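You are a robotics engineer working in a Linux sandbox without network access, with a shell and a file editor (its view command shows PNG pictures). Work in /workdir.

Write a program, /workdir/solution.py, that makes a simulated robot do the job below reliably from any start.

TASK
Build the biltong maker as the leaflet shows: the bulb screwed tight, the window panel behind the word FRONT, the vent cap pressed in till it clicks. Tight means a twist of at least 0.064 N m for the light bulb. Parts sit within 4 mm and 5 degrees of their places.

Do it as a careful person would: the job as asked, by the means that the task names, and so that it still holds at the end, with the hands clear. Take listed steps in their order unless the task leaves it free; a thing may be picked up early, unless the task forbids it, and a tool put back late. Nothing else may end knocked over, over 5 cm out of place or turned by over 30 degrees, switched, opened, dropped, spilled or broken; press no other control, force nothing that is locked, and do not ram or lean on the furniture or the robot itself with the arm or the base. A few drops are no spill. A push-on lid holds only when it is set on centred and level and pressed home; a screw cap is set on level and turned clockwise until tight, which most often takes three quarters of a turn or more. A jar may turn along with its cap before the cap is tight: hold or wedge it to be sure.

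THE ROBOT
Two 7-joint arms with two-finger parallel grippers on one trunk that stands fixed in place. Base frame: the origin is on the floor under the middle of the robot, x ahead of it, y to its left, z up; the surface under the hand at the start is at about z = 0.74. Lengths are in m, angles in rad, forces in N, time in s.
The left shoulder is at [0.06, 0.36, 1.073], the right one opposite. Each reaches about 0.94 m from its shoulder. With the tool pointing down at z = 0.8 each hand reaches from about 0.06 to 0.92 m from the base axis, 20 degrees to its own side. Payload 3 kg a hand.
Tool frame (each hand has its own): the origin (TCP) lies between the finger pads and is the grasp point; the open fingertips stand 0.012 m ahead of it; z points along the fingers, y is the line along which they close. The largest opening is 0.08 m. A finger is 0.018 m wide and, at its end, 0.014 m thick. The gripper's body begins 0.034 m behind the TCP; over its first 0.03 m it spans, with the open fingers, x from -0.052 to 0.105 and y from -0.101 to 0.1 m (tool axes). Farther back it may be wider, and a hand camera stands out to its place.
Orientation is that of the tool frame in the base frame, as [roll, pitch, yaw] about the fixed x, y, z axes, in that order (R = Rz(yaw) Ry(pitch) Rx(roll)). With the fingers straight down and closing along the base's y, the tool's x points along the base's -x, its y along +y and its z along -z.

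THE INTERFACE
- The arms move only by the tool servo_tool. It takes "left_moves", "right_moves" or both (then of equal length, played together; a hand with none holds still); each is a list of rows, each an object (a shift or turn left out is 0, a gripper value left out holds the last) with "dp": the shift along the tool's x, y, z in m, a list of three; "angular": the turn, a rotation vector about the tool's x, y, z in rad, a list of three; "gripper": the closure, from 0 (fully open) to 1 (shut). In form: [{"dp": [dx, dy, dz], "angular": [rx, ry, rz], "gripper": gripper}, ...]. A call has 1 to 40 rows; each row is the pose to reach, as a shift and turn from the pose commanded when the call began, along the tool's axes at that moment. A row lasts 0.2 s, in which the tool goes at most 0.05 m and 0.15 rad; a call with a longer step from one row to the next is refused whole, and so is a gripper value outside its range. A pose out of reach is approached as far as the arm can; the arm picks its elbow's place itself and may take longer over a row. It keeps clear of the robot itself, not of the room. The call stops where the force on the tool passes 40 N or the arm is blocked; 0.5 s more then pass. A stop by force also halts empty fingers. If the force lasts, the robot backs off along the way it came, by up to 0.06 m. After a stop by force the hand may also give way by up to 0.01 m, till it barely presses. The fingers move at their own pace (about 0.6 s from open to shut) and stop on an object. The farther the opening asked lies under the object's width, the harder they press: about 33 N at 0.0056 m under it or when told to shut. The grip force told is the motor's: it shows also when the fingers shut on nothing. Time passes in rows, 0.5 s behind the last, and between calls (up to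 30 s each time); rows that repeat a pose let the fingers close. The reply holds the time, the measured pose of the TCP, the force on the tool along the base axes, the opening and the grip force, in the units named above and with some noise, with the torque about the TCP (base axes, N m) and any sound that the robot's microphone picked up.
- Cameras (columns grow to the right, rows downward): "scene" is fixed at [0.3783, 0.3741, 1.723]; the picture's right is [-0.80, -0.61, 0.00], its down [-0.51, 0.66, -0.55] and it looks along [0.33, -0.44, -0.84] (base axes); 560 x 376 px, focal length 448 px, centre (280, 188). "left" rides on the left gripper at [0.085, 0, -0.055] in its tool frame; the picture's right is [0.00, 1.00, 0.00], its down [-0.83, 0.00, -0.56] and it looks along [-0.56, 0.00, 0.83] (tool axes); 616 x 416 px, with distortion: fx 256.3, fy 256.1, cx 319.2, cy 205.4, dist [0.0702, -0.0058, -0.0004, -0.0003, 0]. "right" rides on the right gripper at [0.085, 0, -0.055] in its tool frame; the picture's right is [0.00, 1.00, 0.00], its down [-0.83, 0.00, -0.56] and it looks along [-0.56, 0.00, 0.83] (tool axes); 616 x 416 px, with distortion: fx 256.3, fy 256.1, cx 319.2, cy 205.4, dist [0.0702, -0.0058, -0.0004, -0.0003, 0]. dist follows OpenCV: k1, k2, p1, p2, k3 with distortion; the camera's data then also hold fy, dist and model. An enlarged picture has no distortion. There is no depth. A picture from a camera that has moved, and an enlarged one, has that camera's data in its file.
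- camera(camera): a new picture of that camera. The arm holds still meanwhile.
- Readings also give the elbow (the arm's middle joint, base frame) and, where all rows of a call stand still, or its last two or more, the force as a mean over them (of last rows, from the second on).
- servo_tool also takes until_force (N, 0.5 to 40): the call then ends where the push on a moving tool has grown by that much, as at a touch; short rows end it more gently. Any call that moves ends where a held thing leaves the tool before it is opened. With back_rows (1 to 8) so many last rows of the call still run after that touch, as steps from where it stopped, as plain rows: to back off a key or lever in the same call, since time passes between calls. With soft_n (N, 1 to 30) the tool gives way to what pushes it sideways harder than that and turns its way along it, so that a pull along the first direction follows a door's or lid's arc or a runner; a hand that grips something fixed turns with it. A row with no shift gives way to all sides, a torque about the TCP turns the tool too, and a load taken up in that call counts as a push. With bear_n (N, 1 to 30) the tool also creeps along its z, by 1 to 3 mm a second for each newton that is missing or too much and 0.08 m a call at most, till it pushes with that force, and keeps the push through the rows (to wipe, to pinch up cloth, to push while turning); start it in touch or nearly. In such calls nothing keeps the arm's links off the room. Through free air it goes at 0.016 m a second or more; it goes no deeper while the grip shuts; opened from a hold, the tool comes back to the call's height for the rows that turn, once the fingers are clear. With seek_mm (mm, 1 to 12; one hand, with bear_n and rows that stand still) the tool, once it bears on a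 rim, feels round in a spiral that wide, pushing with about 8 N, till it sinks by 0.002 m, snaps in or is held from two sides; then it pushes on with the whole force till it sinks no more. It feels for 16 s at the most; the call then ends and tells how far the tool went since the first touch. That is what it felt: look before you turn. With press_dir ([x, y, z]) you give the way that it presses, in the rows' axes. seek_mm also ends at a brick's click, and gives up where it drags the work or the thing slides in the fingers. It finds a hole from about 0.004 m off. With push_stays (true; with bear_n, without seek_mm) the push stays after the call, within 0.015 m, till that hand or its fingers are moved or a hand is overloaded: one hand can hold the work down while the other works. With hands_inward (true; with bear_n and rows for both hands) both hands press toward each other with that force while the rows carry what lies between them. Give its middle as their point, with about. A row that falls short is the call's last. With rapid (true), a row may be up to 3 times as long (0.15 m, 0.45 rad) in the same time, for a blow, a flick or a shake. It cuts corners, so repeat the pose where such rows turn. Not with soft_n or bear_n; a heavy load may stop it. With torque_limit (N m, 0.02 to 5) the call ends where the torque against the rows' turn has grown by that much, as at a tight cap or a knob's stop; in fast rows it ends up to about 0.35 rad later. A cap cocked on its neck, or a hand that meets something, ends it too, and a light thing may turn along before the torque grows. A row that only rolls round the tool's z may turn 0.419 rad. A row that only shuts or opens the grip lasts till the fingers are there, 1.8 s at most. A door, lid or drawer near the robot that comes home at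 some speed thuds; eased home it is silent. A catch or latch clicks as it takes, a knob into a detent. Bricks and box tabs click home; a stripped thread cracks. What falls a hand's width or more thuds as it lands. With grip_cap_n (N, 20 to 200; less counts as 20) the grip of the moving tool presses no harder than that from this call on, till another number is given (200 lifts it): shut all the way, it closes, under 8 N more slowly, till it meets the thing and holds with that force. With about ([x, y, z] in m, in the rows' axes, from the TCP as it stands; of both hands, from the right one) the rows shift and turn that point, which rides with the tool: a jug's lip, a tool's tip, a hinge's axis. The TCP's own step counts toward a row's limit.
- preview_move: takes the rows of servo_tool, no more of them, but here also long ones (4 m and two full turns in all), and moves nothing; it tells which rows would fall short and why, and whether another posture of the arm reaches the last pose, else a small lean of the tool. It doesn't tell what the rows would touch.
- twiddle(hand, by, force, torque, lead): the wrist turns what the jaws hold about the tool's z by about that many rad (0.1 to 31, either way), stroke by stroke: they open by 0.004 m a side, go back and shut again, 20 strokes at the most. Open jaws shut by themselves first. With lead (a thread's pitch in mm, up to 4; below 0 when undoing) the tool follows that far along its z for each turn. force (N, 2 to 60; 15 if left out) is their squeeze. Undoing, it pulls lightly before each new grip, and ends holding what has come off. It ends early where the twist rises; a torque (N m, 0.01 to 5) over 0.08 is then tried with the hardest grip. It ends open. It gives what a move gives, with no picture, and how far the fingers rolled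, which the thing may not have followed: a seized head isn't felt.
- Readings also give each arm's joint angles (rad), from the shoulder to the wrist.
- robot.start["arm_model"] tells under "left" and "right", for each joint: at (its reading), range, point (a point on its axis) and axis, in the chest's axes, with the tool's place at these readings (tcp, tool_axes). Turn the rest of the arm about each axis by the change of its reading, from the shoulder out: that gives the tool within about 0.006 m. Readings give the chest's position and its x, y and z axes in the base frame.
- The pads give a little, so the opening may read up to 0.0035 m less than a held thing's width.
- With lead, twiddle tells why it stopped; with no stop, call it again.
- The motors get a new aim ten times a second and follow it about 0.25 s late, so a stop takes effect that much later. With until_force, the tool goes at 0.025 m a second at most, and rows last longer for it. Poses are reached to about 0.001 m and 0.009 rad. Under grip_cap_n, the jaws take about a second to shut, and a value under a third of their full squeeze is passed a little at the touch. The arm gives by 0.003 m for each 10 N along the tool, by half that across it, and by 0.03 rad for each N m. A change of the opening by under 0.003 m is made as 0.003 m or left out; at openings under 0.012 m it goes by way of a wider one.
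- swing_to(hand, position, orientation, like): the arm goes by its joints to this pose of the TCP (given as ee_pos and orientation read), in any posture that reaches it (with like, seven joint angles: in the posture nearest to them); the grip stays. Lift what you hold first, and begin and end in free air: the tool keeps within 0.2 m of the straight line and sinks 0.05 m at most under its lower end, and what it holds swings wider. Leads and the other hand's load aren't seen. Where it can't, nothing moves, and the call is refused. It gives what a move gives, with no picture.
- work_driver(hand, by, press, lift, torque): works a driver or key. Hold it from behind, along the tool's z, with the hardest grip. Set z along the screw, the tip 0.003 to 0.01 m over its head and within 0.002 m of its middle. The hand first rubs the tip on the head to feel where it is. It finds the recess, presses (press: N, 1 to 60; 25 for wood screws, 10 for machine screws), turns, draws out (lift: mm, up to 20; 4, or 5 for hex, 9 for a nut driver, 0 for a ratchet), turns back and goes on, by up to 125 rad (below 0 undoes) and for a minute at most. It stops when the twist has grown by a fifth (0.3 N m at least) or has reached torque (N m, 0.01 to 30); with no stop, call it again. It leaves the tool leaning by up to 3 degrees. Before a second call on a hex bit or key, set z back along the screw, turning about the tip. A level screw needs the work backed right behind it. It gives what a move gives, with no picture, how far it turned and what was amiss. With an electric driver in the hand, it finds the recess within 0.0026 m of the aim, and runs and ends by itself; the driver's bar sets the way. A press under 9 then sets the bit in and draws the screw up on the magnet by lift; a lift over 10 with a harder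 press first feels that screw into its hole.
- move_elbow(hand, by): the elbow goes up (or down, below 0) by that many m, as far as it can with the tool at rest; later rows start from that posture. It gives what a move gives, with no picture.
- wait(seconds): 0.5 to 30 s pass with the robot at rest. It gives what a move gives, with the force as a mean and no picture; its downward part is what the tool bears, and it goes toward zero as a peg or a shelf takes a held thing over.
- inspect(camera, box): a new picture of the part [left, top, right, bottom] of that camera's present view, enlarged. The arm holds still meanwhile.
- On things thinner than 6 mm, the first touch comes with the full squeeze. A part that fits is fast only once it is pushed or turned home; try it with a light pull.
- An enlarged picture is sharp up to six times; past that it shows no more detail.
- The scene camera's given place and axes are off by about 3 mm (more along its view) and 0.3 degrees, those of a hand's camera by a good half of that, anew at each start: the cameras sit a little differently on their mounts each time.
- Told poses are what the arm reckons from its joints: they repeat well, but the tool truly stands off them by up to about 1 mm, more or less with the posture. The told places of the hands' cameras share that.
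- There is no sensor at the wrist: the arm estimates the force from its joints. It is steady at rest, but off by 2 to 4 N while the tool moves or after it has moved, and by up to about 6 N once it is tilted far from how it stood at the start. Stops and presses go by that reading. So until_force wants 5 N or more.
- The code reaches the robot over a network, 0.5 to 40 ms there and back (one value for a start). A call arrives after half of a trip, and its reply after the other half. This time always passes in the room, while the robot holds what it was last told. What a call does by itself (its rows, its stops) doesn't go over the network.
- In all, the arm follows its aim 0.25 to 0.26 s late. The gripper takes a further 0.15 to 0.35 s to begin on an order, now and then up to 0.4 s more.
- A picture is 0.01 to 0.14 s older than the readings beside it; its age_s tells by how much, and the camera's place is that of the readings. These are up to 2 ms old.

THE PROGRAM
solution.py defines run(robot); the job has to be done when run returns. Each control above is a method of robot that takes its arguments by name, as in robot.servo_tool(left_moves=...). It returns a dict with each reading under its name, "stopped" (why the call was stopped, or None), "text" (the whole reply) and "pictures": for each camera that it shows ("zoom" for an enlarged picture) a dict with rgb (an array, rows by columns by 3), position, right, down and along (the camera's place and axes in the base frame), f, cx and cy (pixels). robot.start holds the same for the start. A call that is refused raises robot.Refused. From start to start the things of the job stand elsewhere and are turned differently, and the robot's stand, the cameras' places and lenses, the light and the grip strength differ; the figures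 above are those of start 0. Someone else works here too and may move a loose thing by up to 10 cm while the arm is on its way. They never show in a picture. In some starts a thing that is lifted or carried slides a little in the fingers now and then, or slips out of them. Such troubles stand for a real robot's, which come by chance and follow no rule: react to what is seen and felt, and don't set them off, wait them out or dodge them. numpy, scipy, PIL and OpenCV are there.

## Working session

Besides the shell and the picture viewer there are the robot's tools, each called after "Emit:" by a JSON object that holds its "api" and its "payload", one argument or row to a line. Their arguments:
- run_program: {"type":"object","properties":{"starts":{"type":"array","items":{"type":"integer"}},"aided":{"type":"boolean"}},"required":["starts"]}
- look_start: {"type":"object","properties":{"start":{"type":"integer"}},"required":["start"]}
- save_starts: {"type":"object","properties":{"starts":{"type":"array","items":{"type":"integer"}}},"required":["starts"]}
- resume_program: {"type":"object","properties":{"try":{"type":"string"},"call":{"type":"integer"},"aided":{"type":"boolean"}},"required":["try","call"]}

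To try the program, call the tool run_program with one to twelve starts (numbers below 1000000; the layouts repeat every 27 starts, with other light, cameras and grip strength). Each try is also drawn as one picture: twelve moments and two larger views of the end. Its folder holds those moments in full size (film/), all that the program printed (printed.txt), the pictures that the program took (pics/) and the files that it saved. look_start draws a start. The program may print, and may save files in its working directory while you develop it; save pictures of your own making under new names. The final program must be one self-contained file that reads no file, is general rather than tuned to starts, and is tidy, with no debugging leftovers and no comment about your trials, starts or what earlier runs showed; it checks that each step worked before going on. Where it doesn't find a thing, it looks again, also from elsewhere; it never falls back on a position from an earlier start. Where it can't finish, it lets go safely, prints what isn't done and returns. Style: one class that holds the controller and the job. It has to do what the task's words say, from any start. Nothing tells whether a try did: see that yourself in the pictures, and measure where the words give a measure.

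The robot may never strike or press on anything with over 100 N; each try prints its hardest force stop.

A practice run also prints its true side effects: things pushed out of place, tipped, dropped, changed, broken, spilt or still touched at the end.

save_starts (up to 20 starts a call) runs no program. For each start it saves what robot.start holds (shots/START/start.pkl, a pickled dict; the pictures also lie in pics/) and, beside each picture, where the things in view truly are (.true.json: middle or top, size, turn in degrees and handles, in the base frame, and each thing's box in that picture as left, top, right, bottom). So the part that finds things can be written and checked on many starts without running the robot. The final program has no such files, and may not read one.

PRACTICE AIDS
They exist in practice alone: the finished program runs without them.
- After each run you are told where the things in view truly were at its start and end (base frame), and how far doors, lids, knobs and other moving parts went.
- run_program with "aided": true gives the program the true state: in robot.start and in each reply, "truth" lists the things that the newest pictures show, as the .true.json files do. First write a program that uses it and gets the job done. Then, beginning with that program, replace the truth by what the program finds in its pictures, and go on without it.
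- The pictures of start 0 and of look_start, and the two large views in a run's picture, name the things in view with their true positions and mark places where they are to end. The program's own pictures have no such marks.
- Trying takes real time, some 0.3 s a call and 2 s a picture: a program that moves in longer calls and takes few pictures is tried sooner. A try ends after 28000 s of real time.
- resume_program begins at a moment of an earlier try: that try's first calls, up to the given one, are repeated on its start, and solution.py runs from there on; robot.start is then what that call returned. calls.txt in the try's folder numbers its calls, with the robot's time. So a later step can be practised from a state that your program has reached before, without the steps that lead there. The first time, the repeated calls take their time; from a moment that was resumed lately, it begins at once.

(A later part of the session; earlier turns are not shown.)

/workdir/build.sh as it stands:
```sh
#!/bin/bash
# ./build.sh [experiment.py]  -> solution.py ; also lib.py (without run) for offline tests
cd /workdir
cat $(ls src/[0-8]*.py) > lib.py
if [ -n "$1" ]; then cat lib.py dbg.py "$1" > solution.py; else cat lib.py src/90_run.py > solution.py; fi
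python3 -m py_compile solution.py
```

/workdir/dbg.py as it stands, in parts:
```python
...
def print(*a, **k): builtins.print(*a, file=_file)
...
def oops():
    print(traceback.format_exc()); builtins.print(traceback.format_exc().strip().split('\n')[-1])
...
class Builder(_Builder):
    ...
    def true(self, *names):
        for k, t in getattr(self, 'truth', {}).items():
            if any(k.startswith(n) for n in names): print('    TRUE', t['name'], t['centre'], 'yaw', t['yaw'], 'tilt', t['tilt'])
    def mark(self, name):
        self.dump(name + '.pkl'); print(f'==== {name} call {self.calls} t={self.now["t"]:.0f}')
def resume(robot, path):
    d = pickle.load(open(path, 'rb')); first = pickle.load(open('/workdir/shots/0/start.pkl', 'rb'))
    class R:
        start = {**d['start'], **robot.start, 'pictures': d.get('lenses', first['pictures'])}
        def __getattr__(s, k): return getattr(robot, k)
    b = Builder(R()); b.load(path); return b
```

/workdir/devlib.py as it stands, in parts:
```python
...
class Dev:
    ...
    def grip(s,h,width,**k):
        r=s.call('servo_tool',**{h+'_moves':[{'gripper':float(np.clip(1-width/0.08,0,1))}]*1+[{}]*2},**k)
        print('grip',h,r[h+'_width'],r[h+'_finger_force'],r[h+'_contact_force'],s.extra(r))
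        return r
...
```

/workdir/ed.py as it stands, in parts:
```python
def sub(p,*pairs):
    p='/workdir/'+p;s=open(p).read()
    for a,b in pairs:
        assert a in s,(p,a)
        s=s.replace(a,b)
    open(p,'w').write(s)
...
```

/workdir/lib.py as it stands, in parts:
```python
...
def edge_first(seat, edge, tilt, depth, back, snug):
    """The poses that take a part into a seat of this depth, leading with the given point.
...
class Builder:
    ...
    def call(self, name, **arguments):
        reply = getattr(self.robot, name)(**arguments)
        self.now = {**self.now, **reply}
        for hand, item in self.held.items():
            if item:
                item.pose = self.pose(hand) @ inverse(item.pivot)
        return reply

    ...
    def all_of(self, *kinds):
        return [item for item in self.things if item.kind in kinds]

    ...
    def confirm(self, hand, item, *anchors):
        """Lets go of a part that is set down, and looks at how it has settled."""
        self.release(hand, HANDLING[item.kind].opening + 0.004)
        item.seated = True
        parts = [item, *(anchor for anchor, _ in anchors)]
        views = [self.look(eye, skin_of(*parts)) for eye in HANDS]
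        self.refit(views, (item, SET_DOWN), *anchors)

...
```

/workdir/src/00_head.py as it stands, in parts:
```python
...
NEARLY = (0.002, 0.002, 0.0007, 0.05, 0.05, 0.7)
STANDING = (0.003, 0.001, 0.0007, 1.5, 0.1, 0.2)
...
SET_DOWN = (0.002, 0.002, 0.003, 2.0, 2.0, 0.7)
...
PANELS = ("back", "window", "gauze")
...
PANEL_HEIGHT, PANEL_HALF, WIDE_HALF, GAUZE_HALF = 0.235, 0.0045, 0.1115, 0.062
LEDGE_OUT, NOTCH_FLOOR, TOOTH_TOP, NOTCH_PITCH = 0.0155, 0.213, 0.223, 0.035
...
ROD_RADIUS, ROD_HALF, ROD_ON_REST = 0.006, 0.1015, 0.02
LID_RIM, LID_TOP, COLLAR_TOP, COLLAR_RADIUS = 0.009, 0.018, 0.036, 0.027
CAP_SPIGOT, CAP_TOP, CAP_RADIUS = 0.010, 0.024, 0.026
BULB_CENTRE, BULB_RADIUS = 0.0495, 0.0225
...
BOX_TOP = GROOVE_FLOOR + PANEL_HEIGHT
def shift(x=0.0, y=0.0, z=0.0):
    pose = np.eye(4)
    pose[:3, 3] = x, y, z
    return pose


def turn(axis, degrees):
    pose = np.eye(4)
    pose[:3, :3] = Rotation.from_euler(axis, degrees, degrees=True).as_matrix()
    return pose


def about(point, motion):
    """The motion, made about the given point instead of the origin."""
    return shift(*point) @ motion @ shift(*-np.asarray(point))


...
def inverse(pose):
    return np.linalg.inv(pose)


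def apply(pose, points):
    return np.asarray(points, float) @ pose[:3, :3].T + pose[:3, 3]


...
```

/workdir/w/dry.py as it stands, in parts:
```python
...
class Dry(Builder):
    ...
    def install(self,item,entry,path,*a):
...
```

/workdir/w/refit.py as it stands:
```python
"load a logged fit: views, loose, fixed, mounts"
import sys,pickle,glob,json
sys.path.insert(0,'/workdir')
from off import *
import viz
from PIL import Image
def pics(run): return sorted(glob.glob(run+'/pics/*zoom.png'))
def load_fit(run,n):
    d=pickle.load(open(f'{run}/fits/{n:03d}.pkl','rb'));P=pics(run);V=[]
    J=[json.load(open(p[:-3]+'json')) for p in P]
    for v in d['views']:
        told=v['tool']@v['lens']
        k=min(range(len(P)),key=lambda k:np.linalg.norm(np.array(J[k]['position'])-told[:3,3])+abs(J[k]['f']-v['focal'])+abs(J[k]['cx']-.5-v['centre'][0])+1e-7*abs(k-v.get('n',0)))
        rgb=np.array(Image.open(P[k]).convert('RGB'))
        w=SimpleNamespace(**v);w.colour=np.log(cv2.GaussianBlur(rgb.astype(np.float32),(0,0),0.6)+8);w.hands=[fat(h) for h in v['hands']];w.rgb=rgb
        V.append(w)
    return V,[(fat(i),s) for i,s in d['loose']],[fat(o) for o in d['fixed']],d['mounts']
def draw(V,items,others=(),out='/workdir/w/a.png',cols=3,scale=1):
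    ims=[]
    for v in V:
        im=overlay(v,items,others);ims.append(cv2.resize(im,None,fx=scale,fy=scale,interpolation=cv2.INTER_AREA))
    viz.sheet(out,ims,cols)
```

```bash
cd /workdir && cat src/40_look.py src/50_handle.py src/60_job.py
```

```text
    # Looking

    def look(self, hand, points=None):
        """An enlarged picture of the points, or of nearly all that the hand's camera sees."""
        lens = self.lenses[hand]
        size = np.array(lens["rgb"].shape[1::-1])
        low, high = size * (0.1, 0), size * (0.9, 0.8)
        if points is not None:
            local = apply(inverse(self.pose(hand) @ CAMERA), points)
            spots = np.clip(local[:, :2] / np.maximum(local[:, 2:], 0.02), -1.3, 1.3)
            spots *= 1 + lens["dist"][0] * dot(spots, spots)[:, None]
            pixels = spots * lens["f"] + (lens["cx"], lens["cy"])
            low = np.clip(pixels.min(0) - 15, 0, size - 70)
            high = np.clip(pixels.max(0) + 15, low + 70, size)
        reply = self.call("inspect", camera=hand, box=[int(value) for value in (*low, *high)])
        hands = [self.arm(hand)[0], *self.arm(OTHER[hand])]
        view = make_view(reply["pictures"]["zoom"], hand, self.pose(hand), hands)
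        view.camera = view.tool @ self.mounts[hand] @ view.lens
        return view

    def vantage(self, hand, points, azimuth, elevation, distance):
        """A free tool pose from which the camera sees the points, looking about the given way."""
        options = product(np.arange(-90, 91, 15), range(-9, 76, 12), (-0.05, 0, 0.07, 0.15),
                          (0, 25, -25), (0, 15))
        around, dips, farther, aside, raised = np.array(list(options)).T
        sights = sight_line(azimuth + around, dips)
        eyes = (points.min(0) + points.max(0)) / 2 - sights * (distance + farther[:, None])
        poses = tool_poses(np.c_[eyes, azimuth + around + aside, 0 * aside, 56 - dips + raised])
        poses = poses @ shift(*-CAMERA[:3, 3])
        cost = (angle_between(sights, sight_line(azimuth, elevation)) / 25 + 5 * np.abs(farther)
                + np.abs(aside) / 100 + raised / 100)
        load = self.held[OTHER[hand]]
        arm = self.arm(OTHER[hand]) if load else []
        spare, body, tip = self.margins(hand, poses, OPEN, self.things + arm)
        cost += shortfall(spare - 0.015, 0.03) + shortfall(np.minimum(body, tip) - 0.02, 0.028)
        cost += FORBIDDEN * (poses[:, 0, 3] < NEAREST)
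        order = np.argsort(cost)[:60]
        for i in order:
            local = apply(inverse(poses[i] @ CAMERA), points)
            outside = (np.abs(local[:, :2]) > local[:, 2:] * (1.1, 0.75)).any(1)
            screens = [*self.others(load), *arm, obstacle(poses[i], *hand_boxes(OPEN))]
            cost[i] += 4 * (outside | hidden(eyes[i], points, screens, skin=0.002)).mean()
        best = order[cost[order].argmin()]
        return poses[best], cost[best]

    def observe(self, hand, points, azimuth, elevation, distance=0.3, frame=None):
        """Goes to see the points, and takes a picture of the frame's points or of these."""
        pose, cost = self.vantage(hand, points, azimuth, elevation, distance)
        if cost >= FORBIDDEN:
            raise RuntimeError(f"the {hand} hand finds no place to look from")
        self.travel(hand, pose)
        return self.look(hand, points if frame is None else frame)

    def refit(self, views, *loose, calibrate=False):
        """Fits things to the views, and tells whether all of them were found there."""
        items, before = [item for item, _ in loose], self.base.pose
        fit(views, loose, self.others(*items), self.mounts, calibrate)
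        for item in self.others(*items):
            if item.seated:
                item.pose = self.base.pose @ inverse(before) @ item.pose
        for hand, item in self.held.items():
            if item:
                item.pivot = inverse(item.pose) @ self.pose(hand)
        return all(item.quality > FOUND for item in items)

    def search(self, views, kind, region=WORKSPACE):
        """The best thing of a kind in the views that overlaps none of the known ones, or None."""
        height = TABLE + {"bulb": 0.004, "rod": 0.013}.get(kind, 0)
        found = []
        for score, pose in scan(views, kind, height, region, {"rod": 10, "holder": 10}.get(kind, 3)):
            item = thing(kind, pose)
            if kind == "rod":
                pose[2, 3] = TABLE + (ROD_ON_REST if self.on_rest(pose) else ROD_RADIUS)
            if score < 0.7 or self.overlaps(item, 0.012):
                continue
            standing = self.in_slots(item, "window") if kind == "holder" else []
            fit(views, [(item, ROUGHLY)], self.things + standing, self.mounts)
            if item.quality > FOUND and not self.overlaps(item, 0.003):
                found.append((score ** 2 * item.quality, item))
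        return max(found, key=lambda pair: pair[0])[1] if found else None

    def overlaps(self, item, depth):
        things = [other for other in self.things if (other.kind, item.kind) != ("rest", "rod")]
        return clearance(item.pose[None], item.shape.boxes, things)[0] < -min(depth, np.ptp(item.shape.skin, axis=0).min() / 3)

    def on_rest(self, pose):
        return any((np.abs(apply(inverse(rest.pose), pose[:3, 3])[:2]) < (0.045, 0.05)).all()
                   for rest in self.all_of("rest"))

    def all_of(self, *kinds):
        return [item for item in self.things if item.kind in kinds]

    def in_slots(self, holder, kind):
        return [thing(kind, holder.pose @ shift(0, SLOT_PITCH * (slot - 1.5), SLOT_FLOOR))
                for slot in range(4)]

    def overview(self, stations):
        """Pictures of the table from above, the hands at each pair of places in turn."""
        views = []
        for station in stations:
            for hand, (x, y) in station.items():
                self.travel(hand, tool((x, y, 1.23), tilt=-8))
                views.append(self.look(hand))
        return views

    def survey(self):
        """Finds all the parts, the holder, the rod rest and what stands round them."""
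        for hand in HANDS:
            x, y, z = self.pose(hand)[:3, 3]
            self.move(hand, tool((max(x, 0.5), y, z + 0.02)), tool((max(x, 0.55), min(y, 0.3), 1.2)))
        views = self.overview([{"left": (0.6, 0.27), "right": (0.6, -0.4)}, {"right": (0.62, -0.1)}])
        for kind in ("base", "lid", "holder", "pan", "rest", "rod", "rod", "rod", "bulb", "cap"):
            item = self.search(views, kind)
            if not item:
                views += self.overview([{"right": (0.52, -0.3), "left": (0.55, 0.08)}])
                item = self.search(views, kind)
            if not item:
                raise RuntimeError(f"no {kind} is to be seen")
            self.things.append(item)
            if kind == "base":
                self.base = item
                self.find_room(views)
            elif kind == "holder":
                self.things += self.in_slots(item, "window")
        self.room.append(obstacle(self.all_of("bulb")[0].pose, *disc_boxes(0.02, (-0.004, 0.02))))
        self.calibrate(views)
        self.find_panels(views)

    def find_room(self, views):
        """Takes what lies left of the table's edge, and the paper behind the base, as tall obstacles."""
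        xs, ys = np.arange(0.5, 1.2, 0.005), np.arange(-0.8, 0.9, 0.005)
        grid = np.dstack(np.meshgrid(xs, ys, indexing="ij"))
        table = plan_view(views, "table", TABLE, grid)[xs < 0.8] > 0.6
        boxes = [box((-1, 2), (ys[table.mean(0) > 0.3].max(), 2), (0, 2))]
        paper = (plan_view(views, "plain", TABLE, grid) > 0.7).astype(np.uint8)
        paper = cv2.morphologyEx(paper, cv2.MORPH_OPEN, np.ones((2, 10), np.uint8))
        x, y, _ = self.base.pose[:3, 3]
        for left in np.arange(y + 0.1, y - 0.6, -0.1):
            rows = paper[:, (ys <= left) & (ys > left - 0.1)].any(1) & (xs > x + 0.12)
            if rows.any():
                foot = xs[rows.argmax()]
                boxes += [box((foot + lean, 2), (left - 0.1, left), (0, TABLE + height))
                          for lean, height in ((0, 0.1), (0.02, 0.2), (0.04, 0.28))]
        self.room.append(obstacle(np.eye(4), *boxes))

    def calibrate(self, views):
        """Looks at the base from several sides to learn how the cameras sit, and where FRONT is."""
        socket = apply(self.base.pose, [(0, 0, UPRIGHT_TOP - 0.03)])
        frame = apply(self.base.pose, self.base.shape.skin)
        close = []
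        for hand in reversed(HANDS):
            for azimuth, elevation in ((15, 75), (80, 55), (0, 40)):
                close.append(self.observe(hand, socket, -SIDE[hand] * azimuth, elevation, 0.28, frame))
        if not self.refit(close + views, (self.base, ROUGHLY), calibrate=True):
            raise RuntimeError("the base is not where it was seen")
        face = np.array(list(product([-0.085], np.linspace(-0.06, 0.06, 120), np.linspace(0.01, 0.026, 12))))
        light = sample(close[-1].colour, project(close[-1], apply(self.base.pose, face))).mean(-1)
        if (light < np.percentile(light, 70) - 0.35).mean() < 0.05:
            self.base.pose = self.base.pose @ turn("z", 180)

    def find_panels(self, views):
        """Tells which panel stands in each slot of the holder, and how."""
        holder = self.all_of("holder")[0]
        frame = apply(holder.pose, box_skin(box(0.123, 0.1, (0, BOX_TOP)), 1))
        tops = apply(holder.pose, box_skin(box((-0.1, 0), 0.08, (0.15, BOX_TOP)), 1))
        views = views + [self.observe("left", tops, heading(holder.pose) + aside, 45, 0.33, frame)
                         for aside in (-20, 10)]
        self.refit(views, (holder, ROUGHLY))
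        self.things = self.others(*self.all_of("window"))
        panels = self.in_slots(holder, "window")
        for slot, blank in enumerate(panels):
            options = [thing("window", blank.pose), thing("gauze", blank.pose),
                       thing("gauze", blank.pose @ turn("z", 180))]
            for option in options:
                fit(views, [(option, STANDING)], self.things + panels[:slot] + panels[slot + 1:], self.mounts)
            panels[slot] = max(options, key=lambda option: option.quality)
        wide = [panel for panel in panels if panel.kind == "window"]
        if len(wide) != 2:
            raise RuntimeError("the holder doesn't hold two wide and two gauze panels")
        edge = dots(0.1, (0, 0), PANEL_HEIGHT, 0.01)
        green = colour_map(views[-1], "green")
        max(wide, key=lambda panel: sample(green, project(views[-1], apply(panel.pose, edge))).mean()).kind = "back"
        self.things += panels

    # Handling

    def strain(self, hand, poses, width, things):
        """A cost for how near the worst tool pose along the first axis comes to the limits."""
        spare, body, tip = self.margins(hand, poses.reshape(-1, 4, 4), width, things)
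        cost = shortfall(spare, 0.04) + shortfall(body, 0.012) + shortfall(tip, 0.003)
        return cost.reshape(poses.shape[:-2]).max(0)

    def plan(self, item, way):
        """The best way to get a part through the poses of the way, the last one being its seat.

        It gives the cost, the hand and grip that take the part, the hand and grip that place it,
        and the spin with which it goes into the seat.
        """
        how, things = HANDLING[item.kind], self.others(item)
        grips, retreat = how.grips, shift(z=-STANDOFF)
        palm = clearance(item.pose @ grips, hand_boxes(how.opening)[:5], [item])
        costs = how.costs + shortfall(palm, 0.008)
        taken = np.concatenate([[item.pose @ grips @ retreat, item.pose @ grips],
                                lifting(item)[:, None] @ grips])
        placed = np.array(way)[:, None, None] @ how.spins[:, None] @ grips
        placed = np.concatenate([placed, placed[-1:] @ retreat])
        take = {hand: self.strain(hand, taken, how.opening, things) for hand in HANDS}
        place = {hand: self.strain(hand, placed, how.opening, things) for hand in HANDS}
        plans = []
        for giver, taker in product(HANDS, repeat=2):
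            link = np.where(np.eye(len(grips)), 0, np.inf) if giver == taker else pair_costs(item.kind)
            total = (costs + take[giver])[:, None] + link + place[taker].min(0)
            first, second = np.unravel_index(total.argmin(), total.shape)
            plans.append(SimpleNamespace(cost=total.min(), giver=giver, first=grips[first], hand=taker,
                                         grip=grips[second], spin=how.spins[place[taker][:, second].argmin()]))
        return min(plans, key=lambda plan: plan.cost)

    def grasp(self, hand, item, grip, sigma):
        """Goes to the part, looks where exactly it is, and shuts the fingers on it."""
        how = HANDLING[item.kind]
        self.travel(hand, item.pose @ grip @ shift(z=-STANDOFF))
        near = item.shape.skin[np.linalg.norm(item.shape.skin - grip[:3, 3], axis=1) < 0.3]
        if not self.refit([self.look(hand, apply(item.pose, near))], (item, sigma)):
            raise RuntimeError(f"the {item.kind} is not where it was seen")
        self.set_width(hand, how.opening)
        goal = item.pose @ grip
        self.move(hand, goal @ shift(z=-0.035), step=0.012)
        if not self.move(hand, goal, step=0.005, until_force=10):
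            raise RuntimeError(f"the fingers met something on their way to the {item.kind}")
        self.call("servo_tool", **{hand + "_moves": [{"gripper": 1}] * 3}, grip_cap_n=how.force)
        if abs(self.width(hand) - how.width + 0.001) > 0.004:
            raise RuntimeError(f"the fingers didn't shut on the {item.kind}")
        item.gripped = self.width(hand)
        item.pivot = grip.copy()
        self.held = {hand: item, OTHER[hand]: None}

    def release(self, hand, opening):
        """Opens the fingers and draws them back."""
        if self.held[hand]:
            self.held[hand].pivot, self.held[hand] = np.eye(4), None
        self.set_width(hand, opening)
        self.move(hand, self.pose(hand) @ shift(z=-STANDOFF), step=0.012)

    def fetch(self, item, entry, path):
        """Takes a part in by the poses of the entry, so that it can go on along the path."""
        plan = self.plan(item, entry + path)
        if plan.cost >= FORBIDDEN:
            raise RuntimeError(f"there is no way to get the {item.kind} to its place")
        self.grasp(plan.giver, item, plan.first, STANDING if item.kind in PANELS else ROUGHLY)
        for pose, step in zip(lifting(item), (0.006, 0.016)):
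            self.move(plan.giver, pose @ item.pivot, step=step)
        if plan.hand != plan.giver:
            apart = (plan.first - plan.grip) @ (0, 0, -WRIST_TO_TCP, 1)
            yaw = 90 * SIDE[plan.giver] * np.sign(apart[0])
            self.travel(plan.giver, shift(*MEETING) @ turn("z", yaw) @ item.pivot)
            self.grasp(plan.hand, item, plan.grip, SLID)
            self.release(plan.giver, HANDLING[item.kind].opening + 0.02)
        self.travel(plan.hand, entry[0] @ plan.spin @ item.pivot)
        self.move(plan.hand, *(pose @ plan.spin @ item.pivot for pose in entry), step=0.012)
        return plan.hand, plan.spin

    def sight(self, hand, anchors, directions):
        """Looks at the held part and at what it goes into, with both cameras, and fits them."""
        item, side = self.held[hand], SIDE[hand]
        parts = [item, *(anchor for anchor, _ in anchors)]
        distance = 0.2 + np.ptp(item.shape.skin[:, 2]) * 0.6
        views = [self.look(hand)]
        views += [self.observe(OTHER[hand], skin_of(item), side * azimuth, elevation, distance,
                               skin_of(*parts)) for azimuth, elevation in directions]
        self.refit(views, (item, HELD), *anchors)
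        slid = thing(item.kind, item.pose)
        slid.pivot = item.pivot
        fit(views, [(slid, SLID)], self.others(item), self.mounts)
        if slid.quality > item.quality + 0.08:
            item.pose, item.pivot = slid.pose, inverse(slid.pose) @ self.pose(hand)
            self.refit(views, (item, HELD), *anchors)
        if min(part.quality for part in parts) < FOUND:
            raise RuntimeError(f"the {item.kind} or its seat is not where it should be")

    def insert(self, hand, poses):
        """Takes the held part through the poses till it bears, and tells whether it is then down."""
        item = self.held[hand]
        goals = [pose @ item.pivot for pose in poses]
        self.move(hand, goals[0], step=0.008)
        self.move(hand, *goals[1:], shift(z=-0.003) @ goals[-1], step=0.004, until_force=6)
        return self.pose(hand)[2, 3] - goals[-1][2, 3] < 0.003

    def install(self, item, entry, path, anchors, directions, across):
        """Fetches a part and sets it into its seat; gives the hand, which still holds it.

        path gives the poses into the seat for a grip; the part is seen from the directions, as
        azimuths toward the holding hand and elevations, at the entry's last pose. Where it doesn't
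        go down, it is seen anew and tried a little to either side, across.
        """
        hand, spin = self.fetch(item, entry, path(np.eye(4)))
        for nudge in (0, 1, -1, 2, -2):
            self.sight(hand, anchors, directions)
            poses = path(spin @ item.pivot)
            aside = shift(*poses[-1][:3, :3] @ np.multiply(across, nudge))
            if self.insert(hand, [aside @ pose @ spin for pose in poses]):
                return hand
            rise = shift(z=poses[0][2, 3] - item.pose[2, 3])
            self.move(hand, rise @ self.pose(hand), entry[-1] @ spin @ item.pivot, step=0.006)
        raise RuntimeError(f"the {item.kind} doesn't go into its seat")

    def confirm(self, hand, item, *anchors):
        """Lets go of a part that is set down, and looks at how it has settled."""
        self.release(hand, HANDLING[item.kind].opening + 0.004)
        item.seated = True
        parts = [item, *(anchor for anchor, _ in anchors)]
        views = [self.look(eye, skin_of(*parts)) for eye in HANDS]
        self.refit(views, (item, SET_DOWN), *anchors)

    # The job

    def seat(self, x=0.0, y=0.0, z=0.0, yaw=0.0):
        return self.base.pose @ shift(x, y, z) @ turn("z", yaw)

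    def screw_bulb(self, bulb):
        def path(_):
            return [self.seat(z=SOCKET_TOP + z) for z in (0.004, -0.01)]

        entry = [self.seat(z=SOCKET_TOP + z) for z in (0.09, 0.012)]
        hand = self.install(bulb, entry, path, [(self.base, NEARLY)], [(25, 25), (-25, 35)], (0.002, 0, 0))
        self.held[hand], bulb.pivot = None, np.eye(4)
        for _ in range(4):
            if self.call("twiddle", hand=hand, by=25, torque=0.18, lead=2.8)["stopped"]:
                break
        bulb.pose, bulb.seated = self.seat(z=SOCKET_TOP - 0.019), True
        self.release(hand, 0.06)

    def lay_pan(self, pan):
        def path(grip):
            seat, edge = self.seat(z=UPRIGHT_TOP), (0.05 * np.sign(grip[0, 3]), 0, 0)
            return [*edge_first(seat, edge, 7, PEG_TOP - UPRIGHT_TOP, 0.004, 0.0013), seat]

        anchors, entry = [(self.base, NEARLY)], [self.seat(z=PEG_TOP + 0.025)]
        hand = self.install(pan, entry, path, anchors, [(30, 25), (90, 35)], (0.0015, 0, 0))
        self.confirm(hand, pan, *anchors)

    def stand_wide(self, panel):
        end = 1 if panel.kind == "back" else -1
        lean = 15 * (end * self.base.pose[0, 0] > 0)

        def place(out=0.0, up=0.0, inward=0.0):
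            return self.seat(end * GROOVE_X, 0, GROOVE_FLOOR, -90 * end) @ shift(0, out, up) @ turn("x", inward)

        def path(grip):
            edge = (WIDE_HALF * np.sign(grip[0, 3]), 0, 0)
            return [*edge_first(place(), edge, 2, BASE_TOP - GROOVE_FLOOR, 0.003, 0.001),
                    place(0, 0.005), place(0.0016, 0.003, 0.5), place(0.0016, 0, 0.5)]

        entry = [place(0.025, 0.145, lean), place(0.012, 0.085, lean / 2), place(0.004, 0.042)]
        anchors = [(self.base, NEARLY)]
        hand = self.install(panel, entry, path, anchors, [(45, 25), (90, 30)], (0, 0.001, 0))
        self.move(hand, shift(*place()[:3, 1] * 0.002) @ self.pose(hand), step=0.002)
        self.confirm(hand, panel, *anchors)

    def stand_gauze(self, panel, end):
        def place(along=0.0, out=0.0, up=0.0):
            return self.seat(0, end * GROOVE_Y, GROOVE_FLOOR, 90 + 90 * end) @ shift(along, -out, up)

        def path(grip):
            lead, up = np.sign(grip[0, 3]), BASE_TOP - GROOVE_FLOOR + 0.005
            corner = (lead * GAUZE_HALF, PANEL_HALF, 0)
            stops = [(-0.003, 0.016, 6, 9), (-0.003, 0, 6, 9), (0.0015, 0, 6, 9), (0.0015, 0, 0, 9), (0, 0, 0, 0)]
            poses = [place(lead * along, out, up) @ about(corner, turn("z", lead * yaw) @ turn("x", lean))
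                     for along, out, yaw, lean in stops]
            return [*poses, *edge_first(place(), (lead * GAUZE_HALF, 0, 0), 0.3, up - 0.005, 0, 0)[1:2],
                    place(0, 0, 0.005), place(0, -0.0012, 0.003), place(0, -0.0012)]

        entry = [place(0, 0.045, 0.045) @ turn("x", 5)]
        anchors = [(self.base, NEARLY), *((wide, STANDING) for wide in self.all_of("back", "window"))]
        hand = self.install(panel, entry, path, anchors, [(60, 50), (0, 25)], (0, 0.001, 0))
        self.confirm(hand, panel, *anchors)
```

Emit:
{"api": "resume_program", "payload": {
  "try": "018_start27",
  "call": 115,
  "aided": true
}}

```text
start 27: the program ran to its end; ended at 464 s after 54 calls; force stops 0; side effects: none; picture: runs/020_start27/film.png
truly, at the start (base frame, m): back panel middle [0.799, 0.269, 0.866], turned -7.0 degrees; window panel middle [0.787, 0.166, 0.866], turned -7.0 degrees; gauze panel middle [0.794, 0.223, 0.865], turned -7.0 degrees; gauze panel middle [0.782, 0.12, 0.865], turned -7.0 degrees; drip pan middle [0.536, -0.468, 0.749], turned -83.0 degrees; hanging rod middle [0.489, -0.103, 0.76], turned -97.0 degrees; hanging rod middle [0.523, -0.107, 0.76], turned -97.0 degrees; hanging rod middle [0.558, -0.112, 0.76], turned -97.0 degrees; vented lid middle [0.708, -0.428, 0.758], turned -87.0 degrees; light bulb middle [0.594, 0.094, 0.78], turned -79.0 degrees; vent cap middle [0.551, -0.305, 0.752], turned -87.0 degrees; bulb stand middle [0.594, 0.094, 0.752], turned -79.0 degrees; panel holder middle [0.79, 0.188, 0.758], turned -97.0 degrees; grooved base middle [0.695, -0.12, 0.804], turned -90.0 degrees; rod rest middle [0.523, -0.107, 0.75], turned -97.0 degrees
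truly, at the end (base frame, m): back panel middle [0.762, -0.119, 0.869], turned -90.0 degrees; window panel middle [0.627, -0.12, 0.869], turned -90.0 degrees; gauze panel middle [0.693, -0.018, 0.869], turned -180.0 degrees; gauze panel middle [0.694, -0.222, 0.869], turned 0.0 degrees; drip pan middle [0.696, -0.119, 0.867], turned -90.0 degrees; hanging rod middle [0.489, -0.103, 0.76], turned -97.0 degrees; hanging rod middle [0.523, -0.107, 0.76], turned -97.0 degrees; hanging rod middle [0.558, -0.112, 0.76], turned -97.0 degrees; vented lid middle [0.708, -0.428, 0.758], turned -87.0 degrees; light bulb middle [0.694, -0.12, 0.815], turned -71.0 degrees; vent cap middle [0.551, -0.305, 0.752], turned -87.0 degrees; grooved base middle [0.694, -0.12, 0.804], turned -90.0 degrees; rod rest middle [0.523, -0.107, 0.75], turned -97.0 degrees; bulb stand middle [0.594, 0.094, 0.752], turned -79.0 degrees; panel holder middle [0.79, 0.188, 0.758], turned -97.0 degrees
```

```bash
cd /workdir && cat runs/020_start27/log.txt | cut -c1-220; ls runs/020_start27 runs/020_start27/fits
```

```text
PLAN gauze cost 1.41 left [-45, 6, 219, 0, 0, 45] -> right [45, 5, 214, 180, 0, 0] spin 0 cpu 0.5
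  [116] t=340 travel left [ 0.69  0.14  1.02 -6.7  -1.74 44.98]
  [117] fit1 gauze [0.7811 0.1101 0.748 ] ypr [-6.65  0.03 -1.82] q 0.44 moved [ 1.  -0.6  0.3]mm [-0.08  0.    0.05]deg
  [124] t=360 travel left [  0.55   0.04   1.07 -90.    -0.    45.  ]
  [125] t=362 travel right [ 0.54 -0.04  1.13 89.91 -0.02  0.19]
  [126] fit2 gauze [0.5404 0.002  0.8506] ypr [-90.16  -0.21   0.25] q 0.59 moved [-0.1  1.3  0.5]mm [ 0.32 -0.4   0.  ]deg
  [133] t=381 travel right [  0.74  -0.29   1.01 180.28  -5.01  -0.  ]
  [136] t=385 travel left [  0.65  -0.12   1.1  -75.     0.    17.  ]
  [138] t=389 travel left [  0.46  -0.22   0.97 -15.     0.    53.  ]
  [139] fit3 gauze [ 0.6951 -0.2741  0.7964] ypr [0.15 0.2  5.03] q 0.52 moved [ 0.2 -1.  -1.5]mm [-0.16  0.26 -0.05]deg
  [139] fit3 base [ 0.6933 -0.1201  0.7401] ypr [ 0.18 -0.01  0.01] q 0.54 moved [-0.6  0.3 -0.6]mm [ 0.   -0.01 -0.1 ]deg
  [139] fit3 window [ 0.6264 -0.1199  0.7521] ypr [-89.74  -0.04   1.45] q 0.54 moved [-1.1  0.2  0.6]mm [1.54 0.01 0.1 ]deg
  [139] fit3 back [ 0.7605 -0.1189  0.7521] ypr [-89.72   0.09  -0.19] q 0.43 moved [-0.2 -0.   0.4]mm [-0.02 -0.   -0.1 ]deg
  [142] insert -> True [ 0.6 -0.5 -0.4]mm [-0.14 -0.02 -0.11]deg
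  [146] fit4 gauze [ 0.6941 -0.2286  0.753 ] ypr [ 0.22 -0.12 -0.3 ] q 0.65 moved [-0.2 -1.4  1.4]mm [-0.18 -0.1   0.16]deg
  [146] fit4 base [ 0.6937 -0.1201  0.7401] ypr [ 0.2  -0.01  0.01] q 0.58 moved [ 0.4  0.  -0. ]mm [-0.    0.    0.02]deg
  [146] fit4 window [ 0.6262 -0.1198  0.7519] ypr [-89.69  -0.03   0.08] q 0.65 moved [-0.1 -0.1 -0.1]mm [-1.38  0.01  0.05]deg
  [146] fit4 back [ 0.7608 -0.1188  0.752 ] ypr [-89.72   0.09  -0.14] q 0.60 moved [-0.   0.2 -0.1]mm [ 0.05 -0.01 -0.01]deg
    TRUE back panel [0.762, -0.119, 0.869] yaw -90.0 tilt 0
    TRUE window panel [0.627, -0.12, 0.869] yaw -90.0 tilt 0
    TRUE gauze panel [0.794, 0.223, 0.865] yaw -7.0 tilt 2
    TRUE gauze panel [0.694, -0.222, 0.869] yaw 0.0 tilt 0
    TRUE grooved base [0.694, -0.12, 0.804] yaw -90.0 tilt 0
==== g1 call 146 t=408
PLAN gauze cost 0.10 left [-18, 6, 214, 0, 0, 0] spin 0 cpu 0.2
  [147] t=413 travel left [ 0.78  0.23  1.03 -6.67 -1.78 -0.01]
  [148] fit5 gauze [0.794  0.2131 0.7479] ypr [-6.63  0.01 -1.83] q 0.52 moved [ 2.4 -0.4 -0.2]mm [-0.06  0.    0.04]deg
  [156] t=436 travel left [   0.71    0.05    1.01 -179.8     4.99   -0.01]
  [159] t=441 travel right [ 0.65 -0.12  1.1  75.    0.   17.  ]
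  [161] t=445 travel right [ 0.47 -0.02  1.02 15.    0.   41.  ]
  [162] fit6 gauze [0.6946 0.0318 0.7978] ypr [-179.39    0.05    5.2 ] q 0.47 moved [-2.4  0.8  0.9]mm [0.24 0.29 0.18]deg
  [162] fit6 base [ 0.6949 -0.1202  0.74  ] ypr [ 0.37 -0.01  0.01] q 0.55 moved [ 1.2 -0.1 -0.1]mm [-0.01 -0.    0.17]deg
  [162] fit6 window [ 0.6264 -0.1205  0.7516] ypr [-89.64  -0.04  -0.16] q 0.60 moved [ 0.7  0.1 -0.3]mm [-0.24 -0.01  0.05]deg
  [162] fit6 back [ 0.7606 -0.1204  0.7515] ypr [-89.71   0.02  -0.39] q 0.61 moved [ 1.6 -0.2 -0.5]mm [-0.25 -0.06  0.01]deg
   [165] servo_tool left: STOP=stopped in row 15 (left hand): the force on the tool changed by as much as  F=[0.3, 0.2, 1.7] w=0.0201 []
  [165] insert -> True [ 0.8 -0.1  1. ]mm [-0.25 -0.12 -0.08]deg
  [169] fit7 gauze [ 0.6924 -0.0122  0.7518] ypr [-179.77    0.12   -0.21] q 0.50 moved [ 1.  -1.4 -1.2]mm [ 0.05  0.22 -0.06]deg
  [169] fit7 base [ 0.6947 -0.1202  0.7401] ypr [ 0.29 -0.02  0.01] q 0.50 moved [-0.2 -0.   0.1]mm [-0.   -0.01 -0.08]deg
  [169] fit7 window [ 0.6266 -0.12    0.7522] ypr [-89.55  -0.01  -0.17] q 0.51 moved [-0.5  0.3  0.6]mm [-0.01  0.03  0.08]deg
  [169] fit7 back [ 0.7614 -0.1198  0.7511] ypr [-89.65   0.    -0.08] q 0.60 moved [-0.6  0.7 -0.4]mm [ 0.31 -0.02  0.06]deg
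    TRUE back panel [0.762, -0.119, 0.869] yaw -90.0 tilt 0
    TRUE window panel [0.627, -0.12, 0.869] yaw -90.0 tilt 0
    TRUE gauze panel [0.693, -0.018, 0.869] yaw -180.0 tilt 0
    TRUE gauze panel [0.694, -0.222, 0.869] yaw 0.0 tilt 0
    TRUE grooved base [0.694, -0.12, 0.804] yaw -90.0 tilt 0
==== g2 call 169 t=464
runs/020_start27:
calls.txt
film
film.png
fits
g1.pkl
g2.pkl
log.txt
pics
printed.txt
solution.py

runs/020_start27/fits:
001.jpg
001.pkl
002.jpg
002.pkl
003.jpg
003.pkl
004.jpg
004.pkl
005.jpg
005.pkl
006.jpg
006.pkl
007.jpg
007.pkl
```

View /workdir/runs/020_start27/film.png

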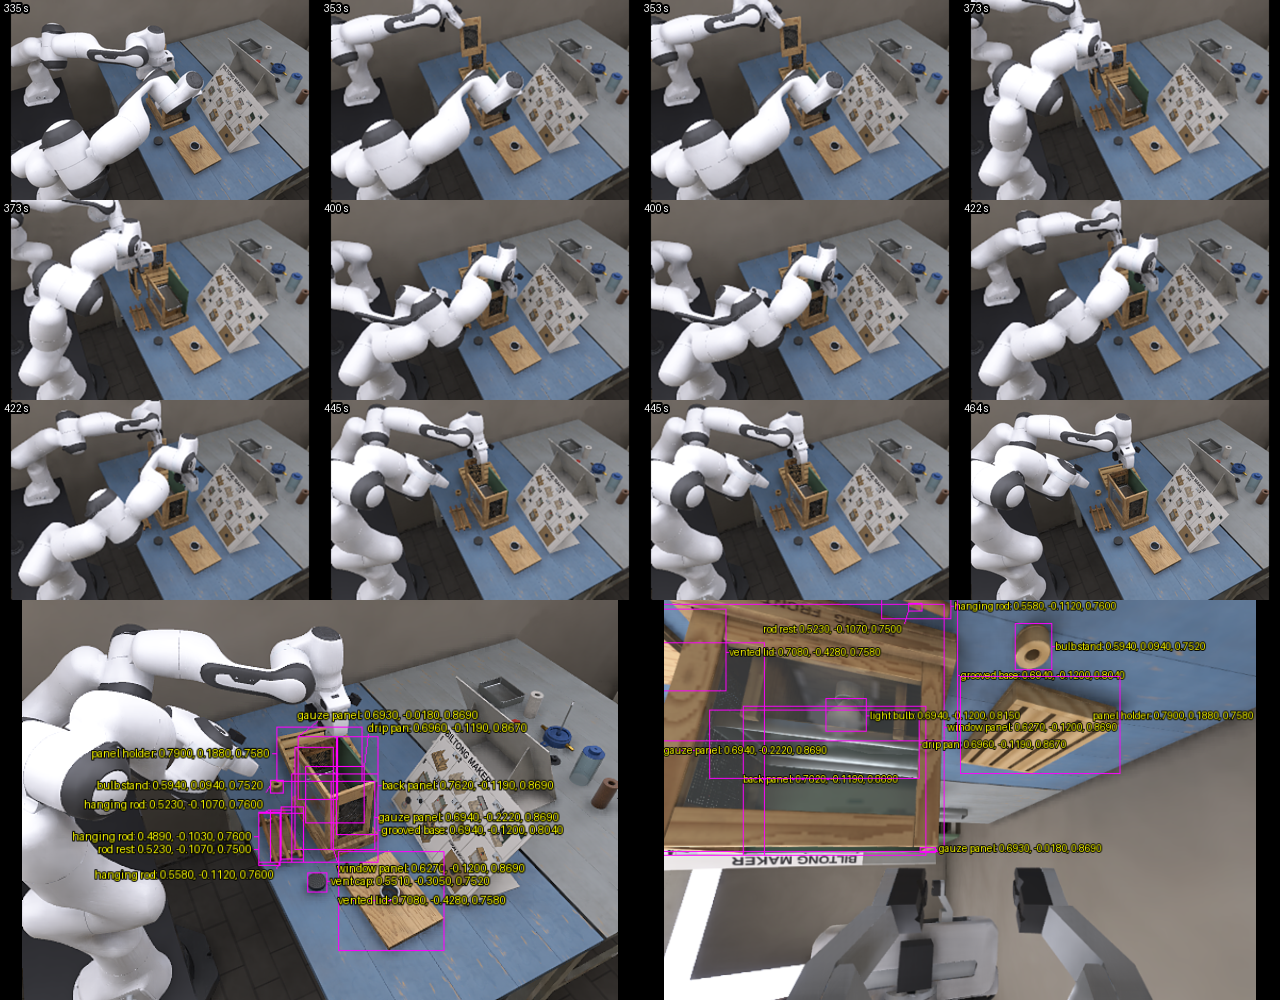

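```bash
cd /workdir && cat ed.py && cat w/dry.py && cat >> src/60_job.py <<'EOF'

    def hang_rod(self, rod, notch):
        left, right = sorted(self.all_of("gauze"), key=lambda panel: self.on_base(panel)[1], reverse=True)

        def path(grip):
            ends = np.array([apply(panel.pose, (side * notch * NOTCH_PITCH, PANEL_HALF, NOTCH_FLOOR + ROD_RADIUS))
                             for panel, side in ((right, 1), (left, -1))])
            span = ends[1] - ends[0]
            seat = shift(*ends.mean(0)) @ turn("z", np.degrees(np.arctan2(-span[0], span[1])))
            play, edge = np.linalg.norm(span) / 2 - ROD_HALF, (0, ROD_HALF * (1 if grip[1, 2] > 0 else -1), 0)
            poses = edge_first(seat, edge, 6, PANEL_HEIGHT - NOTCH_FLOOR, 0.005 - play, 0.002 - min(play, -play))
            return [*poses, seat @ shift(z=0.012), seat]

        entry = [self.seat(notch * NOTCH_PITCH, 0, BOX_TOP + 0.035)]
        anchors = [(self.base, NEARLY), (left, STANDING), (right, STANDING)]
        hand = self.install(rod, entry, path, anchors, [(0, 30)], (0.001, 0, 0))
        self.confirm(hand, rod, *anchors)

    def on_base(self, item, points=(0, 0, 0)):
        """Points of a thing, in the base's frame."""
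        return apply(inverse(self.base.pose) @ item.pose, points)

    def put_lid(self, lid):
        panels = self.all_of(*PANELS)

        def path(_):
            tops = np.vstack([self.on_base(panel, [(0, y, PANEL_HEIGHT) for y in (-PANEL_HALF, PANEL_HALF)])
                              for panel in panels])[:, :2]
            lead = np.where(tops.max(0) + tops.min(0) > 0, 1, -1)
            near, far = (tops * lead).max(0) - LID_INNER, (tops * lead).min(0) + LID_INNER
            corner = (*lead * LID_INNER, LID_RIM)
            dipped = about(corner, turn("y", 4 * lead[0]) @ turn("x", -2.5 * lead[1]))
            wide, snug = lead * (near + 0.005), lead * (np.minimum(near, far) - (0.003, 0.0015))
            stops = [(wide, 0.014), (wide, 0.004), (snug, 0.004), ((0, 0), 0.003), ((0, 0), 0)]
            poses = [self.seat(*place, BOX_TOP - LID_RIM + up) for place, up in stops]
            return [*(pose @ dipped for pose in poses[:3]), *poses[2:]]

        entry = [self.seat(z=BOX_TOP + 0.04)]
        anchors = [(self.base, NEARLY), *((panel, STANDING) for panel in panels)]
        hand = self.install(lid, entry, path, anchors, [(60, 5), (0, 10)], (0.001, 0.001, 0))
        self.confirm(hand, lid, *anchors)

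    def press_cap(self, cap):
        lid = self.all_of("lid")[0]

        def path(_):
            return [lid.pose @ shift(z=COLLAR_TOP + z) for z in (0.004, -0.004)]

        anchors, entry = [(lid, SET_DOWN)], [lid.pose @ shift(z=COLLAR_TOP + 0.012)]
        hand = self.install(cap, entry, path, anchors, [(75, 15), (0, 15)], (0.0015, 0, 0))
        print(self.call("servo_tool", **{hand + "_moves": [{}] * 15}, bear_n=28)["text"])
        self.confirm(hand, cap, *anchors)
EOF
python3 - <<'EOF'
from ed import *
sub('src/00_head.py',("CAP_SPIGOT, CAP_TOP","LID_INNER = np.array([0.073, 0.113])\nCAP_SPIGOT, CAP_TOP"))
EOF
cat > e9.py <<'EOF'
def run(robot):
    b=resume(robot,'/workdir/runs/020_start27/g2.pkl')
    try:
        for r,n in zip(b.all_of('rod'),(1,0,-1)):
            b.hang_rod(r,n); b.true('back','window','gauze','groo','hang'); b.mark('rod%d'%n)
        b.put_lid(b.all_of('lid')[0]); b.true('back','window','gauze','groo','hang','vented'); b.mark('lid')
        b.press_cap(b.all_of('cap')[0]); b.true('back','window','gauze','groo','hang','vent'); b.mark('cap')
    except Exception: oops()
EOF
./build.sh e9.py
```

```text
def sub(p,*pairs):
    p='/workdir/'+p;s=open(p).read()
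    for a,b in pairs:
        assert a in s,(p,a)
        s=s.replace(a,b)
    open(p,'w').write(s)
def cut(p,a,b,new):
    "replace from the start of a up to the start of b (None: the end)"
    p='/workdir/'+p;s=open(p).read();i=s.index(a);j=len(s) if b is None else s.index(b,i+1)
    open(p,'w').write(s[:i]+new+s[j:])
"plans all steps on the true layouts, moving nothing"
from refit import *
MISS={1:(.745,.03),10:(.795,-.12),11:(.795,.03),12:(.745,-.02),22:(.695,.03),24:(.695,-.12)}
def world(s,cls=None):
    T={}
    for f in glob.glob(f'/workdir/shots/{s}/pics/*.true.json'):
        for t in json.load(open(f))['things']: T[(t['name'],tuple(t['centre']))]=t
    g=lambda n:sorted([t for k,t in T.items() if k[0]==n],key=lambda t:t['centre'][1])
    st=pickle.load(open(f'/workdir/shots/{s}/start.pkl','rb'));b=(cls or Builder)(Fake(st));b.calls=0
    P=lambda t,z,dy=90:shift(*t['centre'][:2],z)@turn('z',wrap(t['yaw']+dy,180))
    bx,by=MISS.get(s) or g('grooved base')[0]['centre'][:2]
    b.base=thing('base',shift(bx,by,TABLE));b.things=[b.base]
    for n,k,z in(('vented lid','lid',0),('drip pan','pan',0),('light bulb','bulb',.004),('vent cap','cap',0)):
        b.things.append(thing(k,P(g(n)[0],TABLE+z)))
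    rest=P(g('rod rest')[0],TABLE) if g('rod rest') else shift(bx-.168,by,TABLE)
    b.things.append(thing('rest',rest));rods=[thing('rod',P(t,t['centre'][2])) for t in g('hanging rod')]
    for x in(0,-.035,.035):
        p=rest@shift(x,0,ROD_ON_REST)
        if len(rods)<3 and all(np.linalg.norm(r.pose[:3,3]-p[:3,3])>.01 for r in rods): rods.append(thing('rod',p))
    b.things+=rods
    H=P(g('back panel')[0],TABLE,0)@shift(0,-0.078-0.0035,0);h=thing('holder',H);b.things.append(h)
    for i,k in enumerate(('gauze','window','gauze','back')): b.things.append(thing(k,H@shift(0,SLOT_PITCH*(i-1.5),SLOT_FLOOR)@turn('x',-1.7)))
    b.room.append(obstacle(np.eye(4),box((-1,2),(by+.645,2),(0,2)),*[box((bx+.18+l,2),(by-.5,by),(0,TABLE+z)) for l,z in((0,.1),(.02,.2),(.04,.28))]))
    b.room.append(obstacle(b.all_of('bulb')[0].pose,*disc_boxes(0.02,(-0.004,0.02))))
    return b
class Done(Exception): pass
class Dry(Builder):
    verbose=False
    def install(self,item,entry,path,*a):
        way=entry+path(np.eye(4));p=Builder.__mro__[1].plan(self,item,way);self.last=p
        if self.verbose or p.cost>=FORBIDDEN:
            how=HANDLING[item.kind];oth=self.others(item)
            for nm,h,Ps in(('take',p.giver,np.array([item.pose@p.first,*(lifting(item)@p.first)])),('put',p.hand,np.array(way)@p.spin@p.grip)):
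                m=self.margins(h,Ps,how.opening,oth);print('   ',item.kind,nm,h,[np.round(x*1e3).astype(int).tolist() for x in m])
            print('    palm',clearance((item.pose@p.first)[None],hand_boxes(how.opening)[:5],[item]),np.round(tool_angles('right',p.first),3),np.round(tool_angles('right',p.grip),3))
        item.pose=way[-1]@p.spin;item.seated=True
        raise Done
def dry(s,steps,verbose=False,prep=None):
    b=world(s,Dry);b.verbose=verbose;out=[]
    if prep: prep(b)
    for name,f in steps(b):
        try: f()
        except Done: pass
        p=b.last;out.append(f"{name} {p.giver[0]}{p.hand[0] if p.hand!=p.giver else ' '}{p.cost:4.1f}")
    print(f'{s:2d}',np.round(b.base.pose[:2,3],3),' | '.join(out))
def steps(b):
    A=lambda k,i=0:b.all_of(k)[i]
    L=[('bulb',lambda:b.screw_bulb(A('bulb'))),('pan',lambda:b.lay_pan(A('pan'))),('back',lambda:b.stand_wide(A('back'))),('win',lambda:b.stand_wide(A('window'))),
       ('gR',lambda:b.stand_gauze(A('gauze'),-1)),('gL',lambda:b.stand_gauze(A('gauze',1),1))]
    return L
if __name__=='__main__':
    for s in map(int,sys.argv[1:]): dry(s,steps,len(sys.argv)==2)
```

Emit:
{"api": "resume_program", "payload": {
  "try": "020_start27",
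  "call": 169,
  "aided": true
}}

```text
start 27: the program ran to its end; ended at 521 s after 25 calls; force stops 0; side effects: none; picture: runs/021_start27/film.png
truly, at the start (base frame, m): back panel middle [0.799, 0.269, 0.866], turned -7.0 degrees; window panel middle [0.787, 0.166, 0.866], turned -7.0 degrees; gauze panel middle [0.794, 0.223, 0.865], turned -7.0 degrees; gauze panel middle [0.782, 0.12, 0.865], turned -7.0 degrees; drip pan middle [0.536, -0.468, 0.749], turned -83.0 degrees; hanging rod middle [0.489, -0.103, 0.76], turned -97.0 degrees; hanging rod middle [0.523, -0.107, 0.76], turned -97.0 degrees; hanging rod middle [0.558, -0.112, 0.76], turned -97.0 degrees; vented lid middle [0.708, -0.428, 0.758], turned -87.0 degrees; light bulb middle [0.594, 0.094, 0.78], turned -79.0 degrees; vent cap middle [0.551, -0.305, 0.752], turned -87.0 degrees; bulb stand middle [0.594, 0.094, 0.752], turned -79.0 degrees; panel holder middle [0.79, 0.188, 0.758], turned -97.0 degrees; grooved base middle [0.695, -0.12, 0.804], turned -90.0 degrees; rod rest middle [0.523, -0.107, 0.75], turned -97.0 degrees
truly, at the end (base frame, m): back panel middle [0.762, -0.119, 0.869], turned -90.0 degrees; window panel middle [0.627, -0.12, 0.869], turned -90.0 degrees; gauze panel middle [0.693, -0.018, 0.869], turned -180.0 degrees; gauze panel middle [0.694, -0.222, 0.869], turned 0.0 degrees; drip pan middle [0.696, -0.119, 0.867], turned -90.0 degrees; hanging rod middle [0.729, -0.12, 0.971], turned -90.0 degrees; hanging rod middle [0.523, -0.107, 0.76], turned -97.0 degrees; hanging rod middle [0.558, -0.112, 0.76], turned -97.0 degrees; vented lid middle [0.708, -0.428, 0.758], turned -87.0 degrees; vent cap middle [0.551, -0.305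, 0.752], turned -87.0 degrees; grooved base middle [0.694, -0.12, 0.804], turned -90.0 degrees; rod rest middle [0.523, -0.107, 0.75], turned -97.0 degrees; bulb stand middle [0.594, 0.094, 0.752], turned -79.0 degrees; leaflet middle [0.981, -0.335, 0.873], turned -96.0 degrees; panel holder middle [0.79, 0.188, 0.758], turned -97.0 degrees
RuntimeError: there is no way to get the rod to its place
```

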